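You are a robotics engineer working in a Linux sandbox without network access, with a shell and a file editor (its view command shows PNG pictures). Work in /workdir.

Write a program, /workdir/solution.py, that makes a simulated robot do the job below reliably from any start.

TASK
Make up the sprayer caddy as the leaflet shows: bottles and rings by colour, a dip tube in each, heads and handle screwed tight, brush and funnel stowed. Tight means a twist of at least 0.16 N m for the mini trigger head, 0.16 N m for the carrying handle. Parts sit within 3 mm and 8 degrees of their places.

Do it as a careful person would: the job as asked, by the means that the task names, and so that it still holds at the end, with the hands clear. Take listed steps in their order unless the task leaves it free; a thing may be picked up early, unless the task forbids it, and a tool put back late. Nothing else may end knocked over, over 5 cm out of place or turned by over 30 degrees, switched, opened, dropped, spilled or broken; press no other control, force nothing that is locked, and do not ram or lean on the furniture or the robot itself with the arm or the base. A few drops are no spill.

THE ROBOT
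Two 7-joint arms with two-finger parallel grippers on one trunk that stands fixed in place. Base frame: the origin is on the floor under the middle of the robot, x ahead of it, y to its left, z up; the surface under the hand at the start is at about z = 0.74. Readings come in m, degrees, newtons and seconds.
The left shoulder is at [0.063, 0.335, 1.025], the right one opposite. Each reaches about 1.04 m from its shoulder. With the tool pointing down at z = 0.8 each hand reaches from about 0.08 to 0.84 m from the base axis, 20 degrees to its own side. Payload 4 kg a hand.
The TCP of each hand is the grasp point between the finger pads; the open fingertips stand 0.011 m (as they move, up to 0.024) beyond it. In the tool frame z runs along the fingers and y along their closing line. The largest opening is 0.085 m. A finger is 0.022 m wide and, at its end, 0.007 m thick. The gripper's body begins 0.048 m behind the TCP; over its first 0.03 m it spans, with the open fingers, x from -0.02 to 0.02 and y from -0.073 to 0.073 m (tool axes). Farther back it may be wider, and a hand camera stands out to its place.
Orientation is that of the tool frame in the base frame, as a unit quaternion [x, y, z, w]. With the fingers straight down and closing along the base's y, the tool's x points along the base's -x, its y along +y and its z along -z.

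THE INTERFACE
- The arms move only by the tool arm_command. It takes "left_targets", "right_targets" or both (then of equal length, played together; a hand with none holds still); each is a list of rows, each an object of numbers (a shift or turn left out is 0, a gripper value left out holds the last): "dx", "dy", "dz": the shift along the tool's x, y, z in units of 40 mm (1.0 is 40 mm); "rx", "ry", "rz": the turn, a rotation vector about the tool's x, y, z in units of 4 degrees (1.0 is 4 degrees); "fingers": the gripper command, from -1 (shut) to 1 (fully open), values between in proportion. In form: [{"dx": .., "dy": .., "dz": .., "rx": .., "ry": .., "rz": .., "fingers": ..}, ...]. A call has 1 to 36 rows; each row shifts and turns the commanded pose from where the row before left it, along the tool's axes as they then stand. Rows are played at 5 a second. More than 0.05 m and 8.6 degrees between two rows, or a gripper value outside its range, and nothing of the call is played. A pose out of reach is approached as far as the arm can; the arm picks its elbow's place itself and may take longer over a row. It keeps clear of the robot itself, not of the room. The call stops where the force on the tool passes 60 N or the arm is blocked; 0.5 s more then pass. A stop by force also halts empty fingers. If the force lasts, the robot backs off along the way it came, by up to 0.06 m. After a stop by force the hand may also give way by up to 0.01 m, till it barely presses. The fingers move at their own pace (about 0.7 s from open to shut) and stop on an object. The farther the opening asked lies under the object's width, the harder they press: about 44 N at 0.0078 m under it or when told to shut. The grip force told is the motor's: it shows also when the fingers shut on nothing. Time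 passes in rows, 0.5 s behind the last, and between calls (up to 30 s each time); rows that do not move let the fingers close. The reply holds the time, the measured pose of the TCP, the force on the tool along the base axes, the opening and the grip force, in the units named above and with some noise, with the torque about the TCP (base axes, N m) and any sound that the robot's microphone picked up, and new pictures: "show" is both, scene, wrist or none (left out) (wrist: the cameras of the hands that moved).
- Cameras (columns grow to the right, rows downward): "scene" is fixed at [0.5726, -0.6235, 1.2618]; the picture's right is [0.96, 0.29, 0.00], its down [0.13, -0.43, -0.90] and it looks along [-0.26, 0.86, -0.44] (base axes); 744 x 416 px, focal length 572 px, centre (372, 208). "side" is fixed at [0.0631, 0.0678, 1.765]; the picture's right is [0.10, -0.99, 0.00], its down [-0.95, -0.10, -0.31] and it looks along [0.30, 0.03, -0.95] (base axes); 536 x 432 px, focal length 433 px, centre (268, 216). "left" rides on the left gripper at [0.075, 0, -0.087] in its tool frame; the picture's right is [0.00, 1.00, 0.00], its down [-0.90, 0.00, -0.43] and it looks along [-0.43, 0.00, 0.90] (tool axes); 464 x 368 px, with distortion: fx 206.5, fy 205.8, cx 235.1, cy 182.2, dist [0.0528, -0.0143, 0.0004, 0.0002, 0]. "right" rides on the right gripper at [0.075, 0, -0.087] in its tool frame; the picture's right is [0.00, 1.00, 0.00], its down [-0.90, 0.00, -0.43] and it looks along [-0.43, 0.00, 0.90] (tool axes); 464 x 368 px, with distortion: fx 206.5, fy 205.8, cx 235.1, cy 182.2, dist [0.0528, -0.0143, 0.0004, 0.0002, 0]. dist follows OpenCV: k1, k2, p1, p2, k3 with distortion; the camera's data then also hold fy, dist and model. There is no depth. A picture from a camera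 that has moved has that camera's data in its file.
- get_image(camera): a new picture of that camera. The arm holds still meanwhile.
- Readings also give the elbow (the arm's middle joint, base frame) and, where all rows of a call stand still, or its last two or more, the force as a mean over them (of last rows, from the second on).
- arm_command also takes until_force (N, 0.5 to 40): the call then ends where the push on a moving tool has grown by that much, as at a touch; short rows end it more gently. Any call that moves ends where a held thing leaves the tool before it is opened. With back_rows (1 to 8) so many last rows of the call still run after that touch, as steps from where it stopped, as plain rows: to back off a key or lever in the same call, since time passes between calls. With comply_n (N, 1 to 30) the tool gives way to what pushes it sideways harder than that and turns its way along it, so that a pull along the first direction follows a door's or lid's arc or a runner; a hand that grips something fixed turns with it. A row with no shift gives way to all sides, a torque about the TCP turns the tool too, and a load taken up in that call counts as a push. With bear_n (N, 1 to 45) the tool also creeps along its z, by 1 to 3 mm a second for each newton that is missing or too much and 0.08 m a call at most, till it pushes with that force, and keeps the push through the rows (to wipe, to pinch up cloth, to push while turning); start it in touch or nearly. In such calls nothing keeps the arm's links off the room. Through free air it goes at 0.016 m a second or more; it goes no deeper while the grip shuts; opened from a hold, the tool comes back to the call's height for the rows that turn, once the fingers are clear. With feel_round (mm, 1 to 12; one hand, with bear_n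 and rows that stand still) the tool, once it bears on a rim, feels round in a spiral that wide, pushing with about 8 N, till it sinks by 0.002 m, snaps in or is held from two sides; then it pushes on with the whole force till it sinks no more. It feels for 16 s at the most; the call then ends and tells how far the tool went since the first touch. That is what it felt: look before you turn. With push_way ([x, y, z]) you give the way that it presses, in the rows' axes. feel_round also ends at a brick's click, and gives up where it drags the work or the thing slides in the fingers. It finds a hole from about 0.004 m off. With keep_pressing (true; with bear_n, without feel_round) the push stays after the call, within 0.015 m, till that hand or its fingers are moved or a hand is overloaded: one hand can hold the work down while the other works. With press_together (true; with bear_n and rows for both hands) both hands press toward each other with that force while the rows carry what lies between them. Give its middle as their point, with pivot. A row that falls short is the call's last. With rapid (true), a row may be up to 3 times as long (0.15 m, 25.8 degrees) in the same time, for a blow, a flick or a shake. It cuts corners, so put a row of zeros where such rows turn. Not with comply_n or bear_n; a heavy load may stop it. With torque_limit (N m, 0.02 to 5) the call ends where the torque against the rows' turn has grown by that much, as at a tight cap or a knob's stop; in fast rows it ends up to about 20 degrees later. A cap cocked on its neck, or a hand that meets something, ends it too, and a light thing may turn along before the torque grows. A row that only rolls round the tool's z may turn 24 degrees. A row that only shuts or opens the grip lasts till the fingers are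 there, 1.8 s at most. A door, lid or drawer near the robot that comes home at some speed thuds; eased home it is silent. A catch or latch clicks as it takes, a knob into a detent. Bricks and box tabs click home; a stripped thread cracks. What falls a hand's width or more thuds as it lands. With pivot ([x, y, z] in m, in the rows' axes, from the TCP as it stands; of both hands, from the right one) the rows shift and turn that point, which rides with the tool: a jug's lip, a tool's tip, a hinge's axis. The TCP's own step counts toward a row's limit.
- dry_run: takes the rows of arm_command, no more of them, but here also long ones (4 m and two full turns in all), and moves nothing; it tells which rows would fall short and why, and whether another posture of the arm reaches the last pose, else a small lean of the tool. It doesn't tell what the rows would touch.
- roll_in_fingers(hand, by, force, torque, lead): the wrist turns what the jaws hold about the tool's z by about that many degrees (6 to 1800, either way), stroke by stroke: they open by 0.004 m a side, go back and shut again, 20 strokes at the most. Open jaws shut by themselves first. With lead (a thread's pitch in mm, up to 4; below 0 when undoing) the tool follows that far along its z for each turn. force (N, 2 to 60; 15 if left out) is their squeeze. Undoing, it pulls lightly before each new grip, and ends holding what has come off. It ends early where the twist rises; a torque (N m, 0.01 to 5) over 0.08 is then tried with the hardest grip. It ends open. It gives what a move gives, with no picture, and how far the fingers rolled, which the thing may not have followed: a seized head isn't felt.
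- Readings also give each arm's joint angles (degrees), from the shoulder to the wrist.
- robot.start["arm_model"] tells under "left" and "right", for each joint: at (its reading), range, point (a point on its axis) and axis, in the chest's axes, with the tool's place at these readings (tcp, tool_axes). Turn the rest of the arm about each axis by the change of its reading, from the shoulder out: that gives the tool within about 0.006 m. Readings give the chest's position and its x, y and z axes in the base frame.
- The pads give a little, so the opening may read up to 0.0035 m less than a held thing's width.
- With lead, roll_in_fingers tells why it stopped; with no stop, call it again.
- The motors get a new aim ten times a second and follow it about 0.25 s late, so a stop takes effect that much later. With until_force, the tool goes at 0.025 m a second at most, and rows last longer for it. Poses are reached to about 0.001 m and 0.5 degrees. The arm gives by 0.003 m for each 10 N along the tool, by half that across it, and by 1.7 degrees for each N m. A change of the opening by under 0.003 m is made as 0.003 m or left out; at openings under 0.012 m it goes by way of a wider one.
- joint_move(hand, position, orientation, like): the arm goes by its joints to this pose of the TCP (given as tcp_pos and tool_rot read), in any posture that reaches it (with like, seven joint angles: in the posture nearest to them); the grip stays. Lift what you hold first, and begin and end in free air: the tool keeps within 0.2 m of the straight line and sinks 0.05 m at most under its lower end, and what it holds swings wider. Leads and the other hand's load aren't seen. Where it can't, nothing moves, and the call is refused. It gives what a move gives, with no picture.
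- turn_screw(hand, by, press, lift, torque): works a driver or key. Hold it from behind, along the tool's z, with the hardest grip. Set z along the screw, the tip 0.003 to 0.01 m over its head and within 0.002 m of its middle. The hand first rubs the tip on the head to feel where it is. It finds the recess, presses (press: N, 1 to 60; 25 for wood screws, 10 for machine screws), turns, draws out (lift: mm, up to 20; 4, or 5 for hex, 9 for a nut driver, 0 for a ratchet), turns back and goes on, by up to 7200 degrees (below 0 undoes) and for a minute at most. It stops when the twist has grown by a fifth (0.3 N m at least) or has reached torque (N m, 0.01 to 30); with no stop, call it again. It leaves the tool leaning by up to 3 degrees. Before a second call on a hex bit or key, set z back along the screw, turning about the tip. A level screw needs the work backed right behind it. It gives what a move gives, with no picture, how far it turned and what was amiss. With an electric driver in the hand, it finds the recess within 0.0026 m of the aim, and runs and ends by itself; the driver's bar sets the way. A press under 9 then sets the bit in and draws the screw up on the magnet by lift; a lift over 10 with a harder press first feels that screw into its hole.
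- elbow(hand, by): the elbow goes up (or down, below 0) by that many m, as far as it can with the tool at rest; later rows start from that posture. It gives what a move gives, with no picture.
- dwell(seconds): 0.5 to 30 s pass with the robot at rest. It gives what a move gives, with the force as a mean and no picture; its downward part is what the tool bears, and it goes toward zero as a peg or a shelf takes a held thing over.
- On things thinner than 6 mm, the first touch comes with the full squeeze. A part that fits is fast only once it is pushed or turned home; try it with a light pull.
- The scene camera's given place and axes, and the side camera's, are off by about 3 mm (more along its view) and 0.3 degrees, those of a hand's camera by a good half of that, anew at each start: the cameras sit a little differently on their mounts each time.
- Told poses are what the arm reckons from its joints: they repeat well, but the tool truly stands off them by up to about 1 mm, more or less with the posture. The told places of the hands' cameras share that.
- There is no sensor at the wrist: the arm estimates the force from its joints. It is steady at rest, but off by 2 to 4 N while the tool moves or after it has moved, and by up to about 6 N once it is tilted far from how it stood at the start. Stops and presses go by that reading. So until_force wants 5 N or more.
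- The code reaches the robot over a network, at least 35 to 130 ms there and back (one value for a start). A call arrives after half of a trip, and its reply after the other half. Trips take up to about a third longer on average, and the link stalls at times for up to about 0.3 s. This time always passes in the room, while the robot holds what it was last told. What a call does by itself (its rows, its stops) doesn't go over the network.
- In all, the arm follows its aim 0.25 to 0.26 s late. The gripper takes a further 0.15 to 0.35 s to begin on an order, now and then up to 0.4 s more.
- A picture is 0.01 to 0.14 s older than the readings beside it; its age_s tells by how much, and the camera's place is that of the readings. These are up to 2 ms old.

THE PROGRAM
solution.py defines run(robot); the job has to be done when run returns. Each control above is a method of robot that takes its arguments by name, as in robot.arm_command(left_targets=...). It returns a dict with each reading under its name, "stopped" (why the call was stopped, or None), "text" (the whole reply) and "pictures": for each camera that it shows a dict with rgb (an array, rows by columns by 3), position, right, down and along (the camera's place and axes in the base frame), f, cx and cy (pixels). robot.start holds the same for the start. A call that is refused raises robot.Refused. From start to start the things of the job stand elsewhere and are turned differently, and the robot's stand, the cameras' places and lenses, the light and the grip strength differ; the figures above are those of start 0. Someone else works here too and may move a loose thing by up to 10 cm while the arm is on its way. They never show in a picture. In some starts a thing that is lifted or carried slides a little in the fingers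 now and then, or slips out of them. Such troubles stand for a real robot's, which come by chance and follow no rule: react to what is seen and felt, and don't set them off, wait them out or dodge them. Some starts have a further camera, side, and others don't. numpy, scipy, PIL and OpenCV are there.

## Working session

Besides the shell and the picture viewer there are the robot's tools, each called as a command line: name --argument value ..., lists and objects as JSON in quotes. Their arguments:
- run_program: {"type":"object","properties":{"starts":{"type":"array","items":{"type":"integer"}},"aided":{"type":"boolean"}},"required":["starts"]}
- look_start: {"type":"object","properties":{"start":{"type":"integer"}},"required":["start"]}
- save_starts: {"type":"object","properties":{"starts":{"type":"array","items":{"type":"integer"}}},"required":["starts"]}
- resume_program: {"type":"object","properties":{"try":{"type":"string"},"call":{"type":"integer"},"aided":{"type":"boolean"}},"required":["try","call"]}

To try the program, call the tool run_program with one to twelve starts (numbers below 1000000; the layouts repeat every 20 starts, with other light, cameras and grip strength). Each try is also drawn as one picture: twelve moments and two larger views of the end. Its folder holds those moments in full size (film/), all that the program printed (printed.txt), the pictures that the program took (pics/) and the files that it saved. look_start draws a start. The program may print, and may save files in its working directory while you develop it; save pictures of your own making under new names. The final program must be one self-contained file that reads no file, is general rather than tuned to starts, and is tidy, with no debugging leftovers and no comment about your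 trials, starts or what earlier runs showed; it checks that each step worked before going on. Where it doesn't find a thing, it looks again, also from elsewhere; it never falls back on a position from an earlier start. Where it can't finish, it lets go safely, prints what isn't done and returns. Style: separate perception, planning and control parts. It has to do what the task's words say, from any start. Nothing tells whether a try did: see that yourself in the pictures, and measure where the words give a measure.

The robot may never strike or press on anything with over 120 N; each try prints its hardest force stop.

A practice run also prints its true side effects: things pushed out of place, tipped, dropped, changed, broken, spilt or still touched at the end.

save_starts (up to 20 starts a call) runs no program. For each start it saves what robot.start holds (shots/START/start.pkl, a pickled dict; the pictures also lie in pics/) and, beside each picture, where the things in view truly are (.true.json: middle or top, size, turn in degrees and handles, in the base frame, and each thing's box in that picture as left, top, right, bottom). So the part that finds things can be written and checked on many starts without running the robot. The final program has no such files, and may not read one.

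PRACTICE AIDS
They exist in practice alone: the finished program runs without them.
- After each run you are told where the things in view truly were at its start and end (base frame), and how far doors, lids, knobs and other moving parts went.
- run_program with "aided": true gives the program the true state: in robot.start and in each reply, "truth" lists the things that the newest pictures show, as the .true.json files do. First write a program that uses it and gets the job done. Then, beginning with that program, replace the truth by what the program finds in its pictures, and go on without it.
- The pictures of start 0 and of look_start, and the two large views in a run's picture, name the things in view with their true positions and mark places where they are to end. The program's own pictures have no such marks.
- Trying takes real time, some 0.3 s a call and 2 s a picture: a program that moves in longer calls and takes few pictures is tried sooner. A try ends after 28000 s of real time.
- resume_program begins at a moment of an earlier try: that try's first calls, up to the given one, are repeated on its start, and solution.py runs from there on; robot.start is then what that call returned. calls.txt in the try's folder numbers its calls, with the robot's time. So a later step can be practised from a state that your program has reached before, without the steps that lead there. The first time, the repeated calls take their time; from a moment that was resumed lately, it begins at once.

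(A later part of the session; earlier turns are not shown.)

run_program --starts '[0,2,5,7]' --aided true

```text
start 0: the program ran to its end; ended at 757 s after 430 calls; force stops 0; side effects: none; picture: runs/024_start0/film.png
truly, at the start (base frame, m): sprayer caddy middle [0.434, 0.188, 0.765], turned -93.0 degrees; blue square bottle middle [0.281, 0.458, 0.79], turned 3.0 degrees; blue neck ring middle [0.299, 0.25, 0.744], turned 65.0 degrees; dip tube middle [0.505, -0.152, 0.799], turned 85.0 degrees; red square bottle middle [0.335, 0.344, 0.79], turned -74.0 degrees; red neck ring middle [0.246, 0.369, 0.744], turned 121.0 degrees; dip tube middle [0.469, -0.149, 0.799], turned 85.0 degrees; yellow square bottle middle [0.456, 0.36, 0.79], turned -153.0 degrees; yellow neck ring middle [0.251, 0.103, 0.744], turned 88.0 degrees; dip tube middle [0.433, -0.146, 0.799], turned 85.0 degrees; green square bottle middle [0.358, 0.409, 0.79], turned 90.0 degrees; green neck ring middle [0.249, 0.161, 0.744], turned 91.0 degrees; dip tube middle [0.397, -0.143, 0.799], turned 85.0 degrees; neck brush middle [0.357, -0.14, 0.798], turned 85.0 degrees; mini funnel middle [0.307, -0.136, 0.78], turned 85.0 degrees; mini trigger head middle [0.484, 0.002, 0.758], turned 165.0 degrees
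truly, at the end (base frame, m): sprayer caddy middle [0.444, 0.175, 0.765], turned -130.0 degrees; blue square bottle middle [0.281, 0.458, 0.79], turned 3.0 degrees; blue neck ring middle [0.299, 0.25, 0.744], turned 65.0 degrees; dip tube middle [0.505, -0.152, 0.799], turned 85.0 degrees; red square bottle middle [0.335, 0.344, 0.79], turned -74.0 degrees; red neck ring middle [0.246, 0.369, 0.744], turned 121.0 degrees; dip tube middle [0.469, -0.149, 0.799], turned 85.0 degrees; yellow square bottle middle [0.456, 0.36, 0.79], turned -153.0 degrees; yellow neck ring middle [0.251, 0.103, 0.744], turned 88.0 degrees; dip tube middle [0.433, -0.146, 0.799], turned 85.0 degrees; green square bottle middle [0.374, 0.169, 0.796], turned -40.0 degrees; green neck ring middle [0.373, 0.169, 0.828], turned 43.0 degrees; dip tube middle [0.374, 0.168, 0.812], turned 68.0 degrees; neck brush middle [0.357, -0.14, 0.798], turned 85.0 degrees; mini funnel middle [0.308, -0.136, 0.78], turned 85.0 degrees; mini trigger head middle [0.369, 0.16, 0.858], turned 62.0 degrees
352s Trouble: the head at the green pocket does not go in.
488s Not where it was: caddy.
752s Not where it was: caddy.
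757s Not done: bottle at the yellow pocket, bottle at the red pocket, bottle at the blue pocket, ring at the yellow pocket, ring at the red pocket, ring at 
sim 757 cpu 57 real 1374 calls 430 mem 168

start 2: the program ran to its end; ended at 663 s after 342 calls; force stops 0; side effects: none; picture: runs/024_start2/film.png
truly, at the start (base frame, m): sprayer caddy middle [0.566, 0.142, 0.765], turned -79.0 degrees; blue square bottle middle [0.4, 0.456, 0.79], turned 164.0 degrees; blue neck ring middle [0.391, 0.126, 0.744], turned -143.0 degrees; dip tube middle [0.631, -0.158, 0.799], turned 88.0 degrees; red square bottle middle [0.41, 0.189, 0.79], turned 13.0 degrees; red neck ring middle [0.368, 0.352, 0.744], turned 9.0 degrees; dip tube middle [0.595, -0.156, 0.799], turned 88.0 degrees; yellow square bottle middle [0.507, 0.294, 0.79], turned -71.0 degrees; yellow neck ring middle [0.34, 0.062, 0.744], turned -150.0 degrees; dip tube middle [0.559, -0.155, 0.799], turned 88.0 degrees; green square bottle middle [0.491, 0.405, 0.79], turned 136.0 degrees; green neck ring middle [0.34, 0.19, 0.744], turned -21.0 degrees; dip tube middle [0.523, -0.154, 0.799], turned 88.0 degrees; neck brush middle [0.483, -0.153, 0.798], turned 88.0 degrees; mini funnel middle [0.395, -0.143, 0.772], turned -2.0 degrees; mini trigger head middle [0.62, -0.037, 0.761], turned -113.0 degrees
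truly, at the end (base frame, m): sprayer caddy middle [0.568, 0.14, 0.765], turned -84.0 degrees; blue square bottle middle [0.4, 0.456, 0.79], turned 164.0 degrees; blue neck ring middle [0.391, 0.126, 0.744], turned -143.0 degrees; dip tube middle [0.631, -0.158, 0.799], turned 88.0 degrees; red square bottle middle [0.41, 0.189, 0.79], turned 13.0 degrees; red neck ring middle [0.368, 0.352, 0.744], turned 9.0 degrees; dip tube middle [0.595, -0.156, 0.799], turned 88.0 degrees; yellow square bottle middle [0.507, 0.294, 0.79], turned -71.0 degrees; yellow neck ring middle [0.34, 0.062, 0.744], turned -150.0 degrees; dip tube middle [0.559, -0.155, 0.799], turned 88.0 degrees; green square bottle middle [0.523, 0.085, 0.796], turned 97.0 degrees; green neck ring middle [0.524, 0.084, 0.828], turned -53.0 degrees; dip tube middle [0.523, 0.084, 0.812], turned 47.0 degrees; neck brush middle [0.483, -0.153, 0.798], turned 88.0 degrees; mini funnel middle [0.395, -0.143, 0.772], turned -2.0 degrees; mini trigger head middle [0.62, -0.037, 0.761], turned -113.0 degrees
663s Not done: bottle at the yellow pocket, bottle at the red pocket, bottle at the blue pocket, ring at the yellow pocket, ring at the red pocket, ring at 
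sim 663 cpu 65 real 1133 calls 342 mem 167

start 5: the program ran to its end; ended at 760 s after 438 calls; force stops 0; side effects: none; picture: runs/024_start5/film.png
truly, at the start (base frame, m): sprayer caddy middle [0.538, 0.087, 0.765], turned -91.0 degrees; blue square bottle middle [0.454, 0.432, 0.79], turned 125.0 degrees; blue neck ring middle [0.41, 0.159, 0.744], turned 76.0 degrees; dip tube middle [0.61, -0.195, 0.799], turned 90.0 degrees; red square bottle middle [0.433, 0.268, 0.79], turned -62.0 degrees; red neck ring middle [0.483, 0.335, 0.744], turned 93.0 degrees; dip tube middle [0.574, -0.195, 0.799], turned 90.0 degrees; yellow square bottle middle [0.51, 0.224, 0.79], turned -113.0 degrees; yellow neck ring middle [0.393, 0.078, 0.744], turned 62.0 degrees; dip tube middle [0.538, -0.195, 0.799], turned 90.0 degrees; green square bottle middle [0.534, 0.404, 0.79], turned -50.0 degrees; green neck ring middle [0.337, 0.228, 0.744], turned 165.0 degrees; dip tube middle [0.502, -0.195, 0.799], turned 90.0 degrees; neck brush middle [0.462, -0.195, 0.798], turned 90.0 degrees; mini funnel middle [0.358, -0.232, 0.772], turned 94.0 degrees; mini trigger head middle [0.63, -0.101, 0.752], turned -171.0 degrees
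truly, at the end (base frame, m): sprayer caddy middle [0.538, 0.086, 0.765], turned -96.0 degrees; blue square bottle middle [0.454, 0.432, 0.79], turned 125.0 degrees; blue neck ring middle [0.41, 0.159, 0.744], turned 76.0 degrees; dip tube middle [0.61, -0.195, 0.799], turned 90.0 degrees; red square bottle middle [0.433, 0.268, 0.79], turned -62.0 degrees; red neck ring middle [0.483, 0.335, 0.744], turned 93.0 degrees; dip tube middle [0.574, -0.195, 0.799], turned 90.0 degrees; yellow square bottle middle [0.51, 0.224, 0.79], turned -113.0 degrees; yellow neck ring middle [0.393, 0.078, 0.744], turned 62.0 degrees; dip tube middle [0.538, -0.195, 0.799], turned 90.0 degrees; green square bottle middle [0.483, 0.041, 0.796], turned -96.0 degrees; green neck ring middle [0.483, 0.041, 0.828], turned 140.0 degrees; dip tube middle [0.483, 0.041, 0.812], turned 111.0 degrees; neck brush middle [0.462, -0.195, 0.798], turned 90.0 degrees; mini funnel middle [0.358, -0.232, 0.772], turned 94.0 degrees; mini trigger head middle [0.482, 0.031, 0.859], turned 88.0 degrees
474s Trouble: the handle does not go in.
477s Trouble: no free route for the right hand.
486s Trouble: no free route for the right hand.
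538s Trouble: the handle does not go in.
760s Not done: bottle at the yellow pocket, bottle at the red pocket, bottle at the blue pocket, ring at the yellow pocket, ring at the red pocket, ring at 
sim 760 cpu 65 real 1351 calls 438 mem 166

start 7: the program ran to its end; ended at 840 s after 456 calls; force stops 0; side effects: none; picture: runs/024_start7/film.png
truly, at the start (base frame, m): sprayer caddy middle [0.565, 0.143, 0.765], turned -110.0 degrees; blue square bottle middle [0.471, 0.411, 0.79], turned -144.0 degrees; blue neck ring middle [0.349, 0.148, 0.744], turned -94.0 degrees; dip tube middle [0.584, -0.208, 0.799], turned 89.0 degrees; red square bottle middle [0.425, 0.311, 0.79], turned 88.0 degrees; red neck ring middle [0.382, 0.232, 0.744], turned 4.0 degrees; dip tube middle [0.548, -0.208, 0.799], turned 89.0 degrees; yellow square bottle middle [0.506, 0.307, 0.79], turned 34.0 degrees; yellow neck ring middle [0.399, 0.059, 0.744], turned 34.0 degrees; dip tube middle [0.512, -0.207, 0.799], turned 89.0 degrees; green square bottle middle [0.542, 0.434, 0.79], turned 17.0 degrees; green neck ring middle [0.407, 0.126, 0.744], turned 169.0 degrees; dip tube middle [0.476, -0.207, 0.799], turned 89.0 degrees; neck brush middle [0.436, -0.207, 0.798], turned 89.0 degrees; mini funnel middle [0.389, -0.163, 0.772], turned -103.0 degrees; mini trigger head middle [0.63, -0.028, 0.756], turned 180.0 degrees
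truly, at the end (base frame, m): sprayer caddy middle [0.568, 0.144, 0.765], turned -118.0 degrees; blue square bottle middle [0.471, 0.411, 0.79], turned -144.0 degrees; blue neck ring middle [0.349, 0.148, 0.744], turned -94.0 degrees; dip tube middle [0.584, -0.208, 0.799], turned 89.0 degrees; red square bottle middle [0.425, 0.311, 0.79], turned 88.0 degrees; red neck ring middle [0.382, 0.232, 0.744], turned 4.0 degrees; dip tube middle [0.548, -0.208, 0.799], turned 89.0 degrees; yellow square bottle middle [0.506, 0.307, 0.79], turned 34.0 degrees; yellow neck ring middle [0.399, 0.059, 0.744], turned 34.0 degrees; dip tube middle [0.512, -0.207, 0.799], turned 89.0 degrees; green square bottle middle [0.501, 0.122, 0.796], turned -28.0 degrees; green neck ring middle [0.5, 0.122, 0.828], turned 161.0 degrees; dip tube middle [0.5, 0.122, 0.812], turned 173.0 degrees; neck brush middle [0.436, -0.207, 0.798], turned 89.0 degrees; mini funnel middle [0.389, -0.163, 0.772], turned -103.0 degrees; mini trigger head middle [0.63, -0.028, 0.756], turned 179.0 degrees
156s Not where it was: green ring.
840s Not done: bottle at the yellow pocket, bottle at the red pocket, bottle at the blue pocket, ring at the yellow pocket, ring at the red pocket, ring at 
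sim 840 cpu 67 real 1484 calls 456 mem 167
```

```bash
cd /workdir && for s in 0 2 5 7; do echo "== start $s"; awk '/FIT head/{f=1} f' runs/024_start$s/log.txt | awk '/ wind /{printf "%s/%s/%s ", $5,$7,substr($8,5); next} /crack|sound|heard/{print substr($0,length($0)-150)} /PRINT|TAKE|FIT|DONE| in:|HUNT|SETDOWN|HANDOVER|PUTAWAY| load|inspect| tight|caddy/{print substr($0,1,160)}' | grep -v "Not done"; done
```

```text
== start 0
286s c163 u46 FIT head at the green pocket right tilt 2 w18 at [0.3803 0.1411 0.8972] cost 0.05 open 0.032 rise 0.025
293s c167 u46  recheck caddy True m0.37 s0.73 d[-1.8 -0.1  0. ] r[ 0.  0. -0.] truth-est [ 1.3 -1.   0. ] tilt 0 v37 
298s c171 u46  recheck caddy True m0.36 s0.76 d[ 0.1 -0.   0. ] r[-0. -0. -0.] truth-est [ 1.2 -1.   0. ] tilt 0 v38 
298s c171 u46  load head m0.01 s0.72 d[-4.9  0.3  1.4] r[-0.2 -5.9 -1.2] [-4.9  0.3 54.8] truth-est [ 0.8 -0.9 -0.7] tilt 5 v38  px1.2 ov46
300s c174 u47  recheck caddy True m0.35 s0.77 d[-0.1  0.1  0. ] r[ 0.  0. -0.] truth-est [ 1.2 -1.1  0. ] tilt 0 v39 
300s c174 u47  load head m0.08 s0.77 d[-4.8  0.7  1.9] r[ 0.  -5.8 -0.9] [-4.8  0.7 55.3] truth-est [ 0.9 -0.6  0.4] tilt 2 v39  px0.8 ov48
350s c213 u47  in: head False calls 39 d[0.1 1.1 9.5] r[ 0.1  0.2 -0. ] seat [0.3813 0.143  0.842 ]
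352s c214 u47 PRINT Trouble: the head at the green pocket does not go in.
355s c216 u47 FIT head at the green pocket right tilt 6 w18 at [0.3808 0.1408 0.8975] cost 0.06 open 0.032 rise 0.025
358s c219 u47  recheck caddy True m0.08 s0.77 d[0.6 0.5 0. ] r[0. 0. 0.] truth-est [ 0.7 -1.6  0. ] tilt 0 v40 
361s c223 u47  recheck caddy True m0.17 s0.81 d[ 0.  -0.1  0. ] r[-0. -0. -0.] truth-est [ 0.7 -1.5  0. ] tilt 0 v41 
361s c223 u48  load head m-0.14 s0.78 d[-4.9  0.3  1.5] r[-0.1 -6.2 -0.9] [-4.9  0.3 54.9] truth-est [ 0.7 -0.9 -0.5] tilt 2 v41  px0.7 ov51
386s c240 u48  in: head True calls 17 d[ 0.6 -0.8  0.4] r[ 0.1  0.2 -0.4] seat [0.3811 0.1428 0.842 ]
39.5/0.21/18 250.3/0.1/18 190.3/0.06/18 179.7/0.08/18 9.5/0.11/18 10.2/0.03/18 10.1/0.05/18 10.0/0.01/18 9.9/0.13/18 9.9/0.03/18 9.6/0.31/18 5.1/0.35/18 4.8/0.34/18 5.0/0.37/185 4.8/0.51/185 2.9/0.61/185 462s c272 u49  tight head from 75 turned 752 spin 43
4.9/0.63/185 4.6/0.75/187 5.1/0.83/195 4.7/0.78/205 4.8/1.0/208 4.7/1.08/215 4.9/1.13/225 5.1/1.37/235 5.1/1.12/245 5.0/1.07/255 5.0/1.0/267 4.8/1.0/275 5.3/1.15/288 5.0/0.91/295 488s c291 u50  recheck caddy False m-0.55 s0.24 d[0. 0. 0.] r[0. 0. 0.] truth-est [ 13.7 -21.5   0. ] tilt 0 v42 ov53
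488s c291 u50 PRINT Not where it was: caddy.
510s c302 u51 search caddy m0.32 s0.74 True [0.447  0.1659 0.8108] tilt 0 truth-est [ -0.    2.1 -45.8] tilt 0 ov54
510s c302 u51 HUNT caddy None 0
510s c302 u52 TAKE handle left tilt 3 w14 at [0.5541 0.4092 0.7748] cost 0.04 open 0.028 rise 0.016 0.0015
534s c318 u53  load handle m0.38 s0.81 d[ 0.4 -1.   1.6] r[-0.7  0.9  0.3] [-76.   -1.   19.6]  v49  px1.7 ov58
534s c318 u53 HANDOVER handle right [0.4125 0.0348 0.9553] 0.17
568s c335 u54  load handle m0.15 s0.70 d[-0.   0.2  0.2] r[-0.1 -0.5 -0.3] [ -0.    0.2 155.6]  v52  px1.2 ov60
568s c335 u54 FIT handle right tilt 1 w16 at [0.4484 0.1662 0.9366] cost 0.09 open 0.030 rise 0.015
576s c339 u54  recheck caddy True m0.16 s0.68 d[-2.4  3.   0. ] r[ 0.  -0.   0.6] truth-est [ 2.4 -0.9  0. ] tilt 0 v53 
583s c343 u54  recheck caddy True m0.35 s0.70 d[0.8 0.2 0. ] r[0.  0.  0.1] truth-est [ 1.6 -1.1  0. ] tilt 0 v54 
583s c343 u54  load handle m0.20 s0.72 d[-0.8  1.2  0.2] r[-0.1 -0.5 -0.1] [ -0.8   1.2 155.6]  v54 SLID px1.6 ov62
588s c345 u54  in: handle True calls 2 d[-0.5 -0.   1.7] r[ 0.  -0.   0.3] seat [0.4454 0.1691 0.781 ]
39.9/0.2/18 250.0/0.09/18 20.0/0.19/18 179.9/0.06/18 170.1/0.01/18 10.1/0.04/18 9.8/0.35/18 5.3/-0.01/18 9.8/0.04/18 10.2/0.18/18 9.7/0.05/18 10.2/0.18/18 10.0/0.17/18 9.8/0.0/18 10.0/0.12/18 9.7/0.12/18 10.3/0.17/18 9.9/0.06/18 9.9/0.2/18 10.3/0.09/18 9.8/0.14/18 10.2/0.02/18 9.6/0.1/18 10.1/0.05/18 10.0/-0.02/18 10.2/-0.03/18 10.0/0.08/18 9.7/0.0/18 10.2/0.18/18 10.1/-0.09/18 9.5/0.03/18 10.1/0.1/18 10.3/0.26/18 9.6/0.14/18 10.0/0.15/18 10.2/0.21/18 9.8/0.04/18 10.0/0.18/18 10.0/0.12/18 10.0/0.01/18 9.8/0.29/18 10.1/0.15/18 9.8/0.06/18 10.0/0.02/18 10.1/0.24/18 10.0/0.36/18 4.7/0.23/18 9.9/0.27/18 8.2/1.31/185 2.9/1.38/195 745s c423 u56  tight handle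 from 120 turned 1090 spin 110
4.6/1.59/215 752s c429 u57  recheck caddy False m-0.75 s0.25 d[0. 0. 0.] r[0. 0. 0.] truth-est [-1.4  5.9  0. ] tilt 0 v55 ov64
752s c429 u57 PRINT Not where it was: caddy.
== start 2
250s c139 u44 FIT head at the green pocket right tilt 1 w18 at [0.525  0.0831 0.895 ] cost 0.00 open 0.032 rise 0.025
258s c143 u44  recheck caddy True m0.35 s0.70 d[-0.5  0.8  0. ] r[-0. -0.  0.] truth-est [ 0.3 -0.5  0. ] tilt 0 v34 
262s c147 u44  recheck caddy True m0.36 s0.69 d[0.  0.1 0. ] r[ 0.  0. -0.] truth-est [ 0.3 -0.7  0. ] tilt 0 v35 
262s c147 u44  load head m-0.12 s0.67 d[-0.9  0.8 -0.1] r[-0.   0.4 -0.4] [-1.6  0.8 53.1]  v35  px1.2 ov44
267s c149 u44  in: head True calls 2 d[0.5 0.5 1. ] r[-0.1  0.1  0.1] seat [0.5265 0.0838 0.842 ]
40.2/0.11/18 249.8/-0.06/18 30.1/0.0/18 179.7/0.02/18 160.2/-0.1/18 10.0/0.06/18 10.0/-0.04/18 10.2/-0.02/18 9.9/0.0/18 9.7/0.12/18 10.0/0.14/18 9.9/0.17/18 9.9/0.24/184 4.7/0.16/184 9.9/0.5/187 2.6/0.46/192 346s c181 u46  tight head from 75 turned 757 spin 38
352s c186 u46  recheck caddy True m0.39 s0.86 d[ 0.8 -0.8  0. ] r[-0.  -0.  -0.3] truth-est [0.5 0.1 0. ] tilt 0 v36 
352s c186 u46  inspect head at the green pocket True m-0.20 s0.73 d[-0.2 -0.1 -0.3] r[-0.4  0.6  0. ]  v36 ov46
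352s c186 u46 DONE head at the green pocket
352s c186 u52 TAKE handle left tilt 3 w14 at [0.6469 0.3828 0.7754] cost 0.11 open 0.028 rise 0.016 -0.001
388s c204 u53  load handle m0.38 s0.84 d[ 0.6 -1.8  1.4] r[-0.2  0.9  0.4] [-75.4  -1.8  19.4]  v40  px2.4 ov50
388s c204 u55 PUTAWAY handle
388s c204 u55 SETDOWN handle left tilt 5 w14 at [0.6252 0.3526 0.772 ] cost 0.01 open 0.028 rise 0.015
405s c210 u55  load handle m0.39 s0.82 d[ 0.3 -1.4  1.6] r[-0.2  0.9  0.3] [-75.7  -1.4  19.6]  v42  px0.5 ov51
413s c214 u60 TAKE handle right tilt 33 w14 at [0.6332 0.3195 0.7703] cost 1.31 open 0.022 rise 0.016 -0.001
445s c231 u61  load handle m0.42 s0.77 d[0.6 1.4 1.3] r[-0.1 -0.1 -0.4] [-45.4   1.4   2. ]  v46  px2.4 ov55
445s c231 u61 HANDOVER handle left [ 0.4558 -0.0459  0.9465] 0.15
474s c248 u61  load handle m0.39 s0.73 d[-0.   0.1 -0.4] r[-0.2 -0.4 -0.2] [ -0.    0.1 155.1]  v49  px0.7 ov57
474s c248 u61 FIT handle left tilt 0 w16 at [0.5672 0.1412 0.9361] cost 0.01 open 0.030 rise 0.015
485s c253 u62  recheck caddy True m-0.07 s0.76 d[-1.6 -1.1  0. ] r[-0.   0.  -0.3] truth-est [2.1 1.3 0. ] tilt 0 v50 
492s c257 u62  recheck caddy True m0.22 s0.81 d[0.  0.1 0. ] r[ 0. -0.  0.] truth-est [2.1 1.2 0. ] tilt 0 v51 
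492s c257 u62  load handle m0.32 s0.77 d[-0.5 -0.8 -0.4] r[-0.  -0.7 -0.2] [ -0.5  -0.8 155. ]  v51  px0.9 ov59
496s c259 u62  in: handle True calls 2 d[-0.   1.1  0.5] r[-0.2  0.1 -0.2] seat [0.5649 0.1408 0.781 ]
39.5/0.2/18 250.1/0.07/18 39.8/0.13/18 179.7/0.11/18 150.6/0.02/18 9.9/0.1/18 10.0/0.09/18 9.8/-0.01/18 9.8/-0.02/18 10.1/-0.08/18 10.2/0.05/18 9.9/0.05/18 10.2/-0.04/18 9.9/0.13/18 10.0/0.06/18 9.6/0.08/18 10.0/0.01/18 10.0/-0.14/18 10.0/0.07/18 10.0/0.02/18 9.9/0.11/18 10.3/0.02/18 10.1/0.05/18 10.1/0.17/18 9.9/0.02/18 9.8/0.12/18 9.9/0.07/18 10.2/0.07/18 10.0/-0.03/18 9.8/-0.05/18 9.9/0.08/18 10.1/0.11/18 10.0/0.06/18 10.0/0.0/18 9.8/0.01/18 10.1/0.08/18 9.9/0.15/18 10.1/0.13/18 9.9/0.16/18 9.9/0.09/18 9.7/-0.04/18 10.6/-0.08/18 9.8/0.04/18 10.0/0.14/18 9.9/0.15/18 9.8/0.28/18 10.0/0.35/18 3.9/1.06/184 2.5/1.2/196 654s c336 u64  tight handle from -165 turned 1085 spin -170
660s c341 u65  recheck caddy True m0.39 s0.84 d[ 2.  -2.1  0. ] r[-0.   0.  -4.6] truth-est [1.1 1.3 0. ] tilt 0 v52 
660s c341 u65  inspect handle False m0.36 s0.75 d[ 0.4 -1.9  3.6] r[-0.2  0.1 -0. ]  v52 ov61
660s c341 u65 DONE handle
== start 5
264s c155 u44 FIT head at the green pocket left tilt 0 w18 at [0.4877 0.0405 0.8947] cost 0.01 open 0.032 rise 0.025
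279s c158 u44  recheck caddy True m-0.03 s0.86 d[ 1.1 -2.7  0. ] r[-0.  -0.   0.1] truth-est [-1.5  1.3  0. ] tilt 0 v37 
283s c162 u44  recheck caddy True m0.42 s0.87 d[-0.2  0.1  0. ] r[0.  0.  0.1] truth-est [-1.3  1.2  0. ] tilt 0 v38 
283s c162 u44  load head m-0.30 s0.77 d[-1.5 -0.4 -2. ] r[ 0.4 -0.4  0.1] [-1.5 -0.4 51.4] truth-est [-0.   0.1 -1.9] tilt 1 v38 SLID px2.3 ov46
300s c173 u45  in: head True calls 11 d[-0.7  0.4  2.1] r[0.4 0.4 0.1] seat [0.4883 0.0373 0.842 ]
40.1/0.12/18 250.1/0.19/18 29.8/0.04/18 180.4/0.1/18 159.8/0.16/18 10.1/0.11/18 10.2/0.13/18 9.8/0.16/18 10.0/0.08/18 9.7/0.31/18 9.5/0.54/183 2.9/0.54/189 371s c201 u45  tight head from -0 turned 722 spin -2
377s c206 u46  recheck caddy True m0.44 s0.89 d[-0.4 -0.   0. ] r[ 0.   0.  -0.8] truth-est [0.1 0.2 0. ] tilt 0 v39 
377s c206 u46  inspect head at the green pocket True m-0.24 s0.73 d[ 0.9 -0.2  0.1] r[-0.3  0.3 -0. ] truth-est [ 0.2 -0.1  0.1] tilt 0 v39 ov48
377s c206 u46 DONE head at the green pocket
377s c206 u47 TAKE handle left tilt 15 w14 at [0.648  0.3198 0.7756] cost 0.02 open 0.028 rise 0.016 0.0015
403s c224 u47  load handle m0.48 s0.69 d[ 0.7 -0.9  0.3] r[0.  0.1 0.2] [70.4 -0.9 -8.2]  v43  px2.4 ov52
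403s c224 u48 HANDOVER handle right [0.52   0.0576 0.9334] 0.18
436s c243 u48  load handle m0.23 s0.69 d[-0.6  0.6  1.4] r[-0.  -0.5 -0.8] [ -0.6   0.6 156.8]  v46  px1.5 ov54
436s c243 u48 FIT handle right tilt 0 w16 at [0.5397 0.0853 0.9378] cost 0.01 open 0.030 rise 0.015
449s c248 u48  recheck caddy True m0.34 s0.84 d[-1.5  1.3  0. ] r[-0. -0. -0.] truth-est [ 1.6 -1.1  0. ] tilt 0 v47 
449s c248 u49  load handle m0.23 s0.75 d[-35.1  -1.   -4.6] r[  0.6 -15.2  -0.9] [-35.1  -1.  150.9]  v47 SLID px17.4 ov55
451s c251 u49  recheck caddy True m0.36 s0.69 d[-0. -0.  0.] r[0. 0. 0.] truth-est [-1.4 -0.1  0. ] tilt 0 v48 
451s c251 u49  load handle m0.41 s0.80 d[-11.   -0.2  -0.8] r[-0.5 -6.3  0.8] [-46.1  -1.2 150.1]  v48 SLID px6.4 ov57
454s c254 u49  recheck caddy True m0.28 s0.71 d[-3.1  0.1  0. ] r[-0.  -0.   0.1] truth-est [ 0.8 -0.2  0. ] tilt 0 v49 
454s c254 u49  load handle m0.38 s0.83 d[ 2.6 -0.2  1.3] r[0.1 1.4 0.1] [-43.5  -1.4 151.4]  v49  px1.4 ov59
473s c276 u49  in: handle False calls 21 d[-2.5  0.6 11.4] r[ 1.8 -2.6 -0.7] seat [0.5342 0.0872 0.781 ]
474s c277 u49 PRINT Trouble: the handle does not go in.
476s c279 u49 FIT handle right tilt 20 w16 at [0.542  0.0793 0.9382] cost 0.04 open 0.030 rise 0.015
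477s c280 u50 PRINT Trouble: no free route for the right hand.
480s c282 u50 FIT handle right tilt 20 w16 at [0.537  0.0765 0.9382] cost 0.06 open 0.030 rise 0.015
486s c283 u55 PRINT Trouble: no free route for the right hand.
489s c285 u55 FIT handle right tilt 20 w16 at [0.5313 0.0766 0.9382] cost 0.10 open 0.030 rise 0.015
505s c291 u60  recheck caddy True m0.17 s0.88 d[0.8 1.7 0. ] r[-0.   0.   0.1] truth-est [-0.  -1.9  0. ] tilt 0 v50 
505s c291 u61  load handle m0.18 s0.80 d[ 5.6 -0.6  4.7] r[ 0.1  4.8 -0. ] [-40.5  -1.8 154.8]  v50 SLID px3.8 ov61
508s c294 u61  recheck caddy True m0.25 s0.89 d[-0.1 -0.   0. ] r[ 0.  0. -0.] truth-est [ 0.1 -1.9  0. ] tilt 0 v51 
508s c294 u61  load handle m0.20 s0.81 d[ 0.1 -0.   0.9] r[0.  0.4 0.1] [-40.4  -1.9 155.6]  v51  px0.4 ov63
534s c315 u61  in: handle False calls 21 d[ 1.1 -1.4 18.2] r[-0.2 -0.3  0. ] seat [0.5349 0.0889 0.781 ]
538s c316 u61 PRINT Trouble: the handle does not go in.
540s c318 u61 PUTAWAY handle
540s c318 u61 SETDOWN handle right tilt 16 w16 at [0.3706 0.3453 0.9007] cost 0.38 open 0.030 rise 0.015
550s c324 u61  load handle m0.23 s0.77 d[-0.9  0.1  0.7] r[ 0.   0.2 -0.1] [-41.3  -1.7 155.5]  v53  px0.7 ov65
558s c328 u61 TAKE handle left tilt 0 w16 at [0.37   0.35   0.8954] cost 0.07 open 0.030 rise 0.016 0.0015
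577s c342 u62  load handle m0.40 s0.56 d[ 0.4  1.  -0.3] r[ 0.1  0.6 -0.3] [  0.3   1.  155. ]  v56  px1.9 ov68
577s c342 u62 FIT handle left tilt 1 w16 at [0.5343 0.0899 0.936 ] cost 0.01 open 0.030 rise 0.015
582s c346 u62  recheck caddy True m0.05 s0.72 d[ 2.  -1.5  0. ] r[ 0.  -0.   0.2] truth-est [-2.  -0.4  0. ] tilt 0 v57 
589s c350 u62  recheck caddy True m0.24 s0.74 d[-0.4 -0.4  0. ] r[-0.  0.  0.] truth-est [-1.6  0.   0. ] tilt 0 v58 
589s c350 u62  load handle m0.30 s0.79 d[-0.1  0.8 -4.4] r[ 0.1 -0.  -0.6] [ -0.3   0.8 150.9]  v58 SLID px2.2 ov70
591s c353 u63  recheck caddy True m0.27 s0.75 d[-0.2 -0.2  0. ] r[-0.  0. -0.] truth-est [-1.4  0.2  0. ] tilt 0 v59 
591s c353 u63  load handle m0.32 s0.77 d[ 0.2 -0.1 -0.1] r[-0.1  0.   0.1] [ -0.1   0.7 150.8]  v59  px0.3 ov72
595s c355 u63  in: handle True calls 2 d[-0.4 -1.2  1.1] r[-0.  -0.4 -0.2] seat [0.5364 0.0868 0.781 ]
39.8/0.16/18 249.7/0.07/18 60.2/0.11/18 179.7/0.15/18 130.8/0.16/18 9.7/0.13/18 10.3/0.14/18 9.9/0.1/18 9.7/0.15/18 10.1/0.06/18 10.0/0.16/18 9.9/0.16/18 10.2/0.13/18 10.0/0.14/18 9.6/0.11/18 10.5/0.1/18 9.9/0.2/18 9.8/0.13/18 10.0/0.02/18 9.9/0.08/18 10.3/0.11/18 9.7/0.2/18 10.2/0.18/18 9.9/0.13/18 9.6/0.13/18 10.0/0.14/18 10.1/0.18/18 9.9/0.14/18 10.1/0.08/18 9.9/0.07/18 10.2/0.07/18 9.8/0.01/18 10.2/0.13/18 9.7/0.09/18 9.9/0.06/18 10.4/0.13/18 9.7/0.16/18 10.0/0.16/18 10.0/0.09/18 10.0/0.14/18 10.1/0.14/18 9.7/0.15/18 10.0/0.05/18 10.3/0.15/18 9.8/0.25/18 9.8/0.26/18 10.2/0.47/18 3.9/1.03/195 2.6/1.11/207 750s c432 u65  tight handle from -150 turned 1086 spin -156
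756s c437 u65  recheck caddy True m0.37 s0.78 d[ 1.2 -2.   0. ] r[-0.   0.  -4.4] truth-est [0.4 1.2 0. ] tilt 0 v60 
756s c437 u65  inspect handle True m0.32 s0.74 d[ 0.4 -1.9  2.3] r[-1.3  0.2 -0. ]  v60 ov74
756s c437 u65 DONE handle
== start 7
316s c173 u50 FIT head at the green pocket right tilt 0 w18 at [0.5004 0.1128 0.8949] cost 0.00 open 0.032 rise 0.025
324s c177 u50  recheck caddy True m0.34 s0.80 d[ 0.1 -0.7  0. ] r[0. 0. 0.] truth-est [0.7 0.5 0. ] tilt 0 v42 
328s c181 u50  recheck caddy True m0.36 s0.80 d[-0.  0.  0.] r[-0.  -0.  -0.1] truth-est [0.7 0.4 0. ] tilt 0 v43 
328s c181 u50  load head m0.06 s0.69 d[ 1.7 -1.  -0.7] r[0.2 5.2 0.8] [ 1.7 -1.  52.7]  v43 SLID px2.4 ov49
331s c184 u51  recheck caddy True m0.41 s0.79 d[0.  0.1 0. ] r[ 0. -0. -0.] truth-est [0.7 0.4 0. ] tilt 0 v44 
331s c184 u51  load head m-0.02 s0.67 d[-0.3  0.1  0.4] r[-0.3  0.3 -0.2] [ 1.4 -1.  53. ]  v44  px0.2 ov51
371s c213 u51  in: head True calls 29 d[-1.   0.1  2.8] r[ 0.2  0.2 -0.1] seat [0.5005 0.1112 0.842 ]
39.8/0.01/18 250.0/0.15/18 30.0/0.09/18 170.1/-0.09/18 170.1/0.01/18 9.8/-0.05/18 10.0/0.04/18 9.9/0.04/18 10.2/-0.01/18 9.9/0.03/18 9.7/-0.03/18 10.1/-0.03/18 10.0/0.05/18 10.1/0.0/18 9.9/-0.09/18 10.0/-0.02/18 10.2/0.11/18 9.9/0.09/18 9.8/0.01/18 9.9/0.02/18 10.4/0.0/18 9.9/0.05/18 10.2/0.0/18 9.4/-0.1/18 10.4/-0.07/18 9.7/-0.02/18 9.9/0.12/18 9.9/0.06/18 10.2/0.08/18 10.1/-0.03/18 10.0/-0.06/18 9.9/-0.01/18 9.8/-0.01/18 10.1/-0.12/18 10.1/-0.01/18 9.8/-0.15/18 10.0/-0.08/18 10.1/-0.11/18 10.1/-0.16/18 9.9/0.06/18 10.1/0.08/18 9.9/0.04/18 9.7/-0.11/18 9.9/0.23/18 4.8/0.32/18 4.9/0.31/184 5.0/0.35/184 4.7/0.38/187 4.9/0.4/192 4.7/0.47/196 3.0/0.59/199 530s c292 u53  tight head from 105 turned 1081 spin 104
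536s c297 u53  recheck caddy True m0.19 s0.88 d[ 2.3 -0.5  0. ] r[ 0.  -0.  -2.8] truth-est [ 0.4 -0.2  0. ] tilt 0 v45 
536s c297 u53  inspect head at the green pocket True m-0.19 s0.80 d[-0.1  0.2 -0.7] r[-0.2  0.3  0. ]  v45 ov53
536s c297 u53 DONE head at the green pocket
536s c297 u56 TAKE handle left tilt 17 w14 at [0.6534 0.4067 0.7726] cost 0.06 open 0.028 rise 0.016 0.0015
562s c312 u56  load handle m0.50 s0.77 d[0.6 1.  1.5] r[ 0.  -0.9 -0.4] [-68.7   1.   -6.2]  v48  px2.6 ov56
562s c312 u58 SETDOWN handle left tilt 16 w14 at [0.6335 0.3171 0.7731] cost 0.03 open 0.028 rise 0.015
568s c316 u59  recheck caddy True m0.15 s0.91 d[1.  1.3 0. ] r[-0.   0.  -0.2] truth-est [-0.6 -1.5  0. ] tilt 0 v49 
576s c319 u59  load handle m0.50 s0.82 d[-0.6  0.8  4.7] r[ 0.3  0.7 -0.1] [-69.9   0.8  -3. ]  v50 SLID px2.0 ov57
585s c323 u61 TAKE handle left tilt 5 w14 at [0.6637 0.3337 0.7701] cost 0.14 open 0.028 rise 0.016 0.0015
605s c336 u62  load handle m0.35 s0.82 d[0.8 0.7 0.9] r[0.3 0.5 0. ] [-100.7    0.7   19.7]  v53  px1.9 ov60
605s c336 u63 SETDOWN handle left tilt 89 w14 at [0.4051 0.1543 0.8409] cost 0.79 open 0.028 rise 0.015
617s c344 u63  load handle m0.36 s0.83 d[0.3 0.8 1.1] r[0.5 0.3 0. ] [-101.2    0.8   19.9]  v55  px0.3 ov61
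625s c348 u63 TAKE handle left tilt 0 w16 at [0.415  0.17   0.8954] cost 0.14 open 0.030 rise 0.016 0.0015
651s c363 u64  load handle m0.34 s0.70 d[ 1.  -1.5 -4.7] r[ 0.1  0.2 -0.3] [  0.8  -1.5 150.6]  v58 SLID px3.1 ov64
651s c363 u64 FIT handle left tilt 1 w16 at [0.568  0.1433 0.9316] cost 0.00 open 0.030 rise 0.015
662s c367 u64  recheck caddy True m0.08 s0.65 d[0.3 0.1 0. ] r[-0.   0.   0.1] truth-est [-0.9 -1.6  0. ] tilt 0 v59 
669s c371 u64  recheck caddy True m0.39 s0.73 d[ 0.1 -0.   0. ] r[ 0. -0. -0.] truth-est [-1.  -1.6  0. ] tilt 0 v60 
669s c371 u64  load handle m0.24 s0.72 d[-1.6  2.   0.8] r[-0.3 -0.4  0.3] [ -0.8   0.5 151.4]  v60 SLID px2.2 ov66
673s c373 u64  in: handle True calls 2 d[0.  0.6 0.2] r[ 0.1  0.2 -0.1] seat [0.568  0.1436 0.781 ]
39.8/0.0/18 249.8/0.15/18 40.3/0.07/18 179.6/0.23/18 150.7/0.01/18 9.8/0.06/18 10.1/0.15/18 9.6/0.06/18 10.2/0.08/18 9.9/0.17/18 9.8/0.24/18 10.0/0.19/18 9.9/-0.01/18 10.0/0.1/18 10.4/0.0/18 9.6/0.14/18 10.1/0.04/18 10.0/0.07/18 10.0/0.08/18 9.9/0.06/18 9.9/0.09/18 10.3/0.11/18 9.7/0.1/18 10.0/0.13/18 9.9/0.22/18 10.3/0.13/18 9.8/0.07/18 10.2/0.2/18 9.8/0.15/18 9.8/0.17/18 10.2/0.15/18 10.3/0.16/18 9.7/0.15/18 10.2/0.05/18 10.0/0.05/18 10.1/0.07/18 9.9/0.01/18 9.7/0.09/18 10.0/0.12/18 10.2/0.08/18 10.1/0.02/18 9.8/0.09/18 9.7/0.07/18 10.2/0.05/18 9.7/0.12/18 9.8/0.26/18 9.8/0.29/18 3.8/1.02/187 2.6/1.14/199 829s c450 u67  tight handle from 45 turned 1085 spin 40
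836s c455 u67  recheck caddy True m0.20 s0.74 d[1.5 1.7 0. ] r[ 0.   0.  -5.3] truth-est [-1.5 -1.2  0. ] tilt 0 v61 
836s c455 u67  inspect handle True m0.34 s0.72 d[-0.2 -1.9  3. ] r[-0.2  0.2 -0. ]  v61 ov68
836s c455 u67 DONE handle
```

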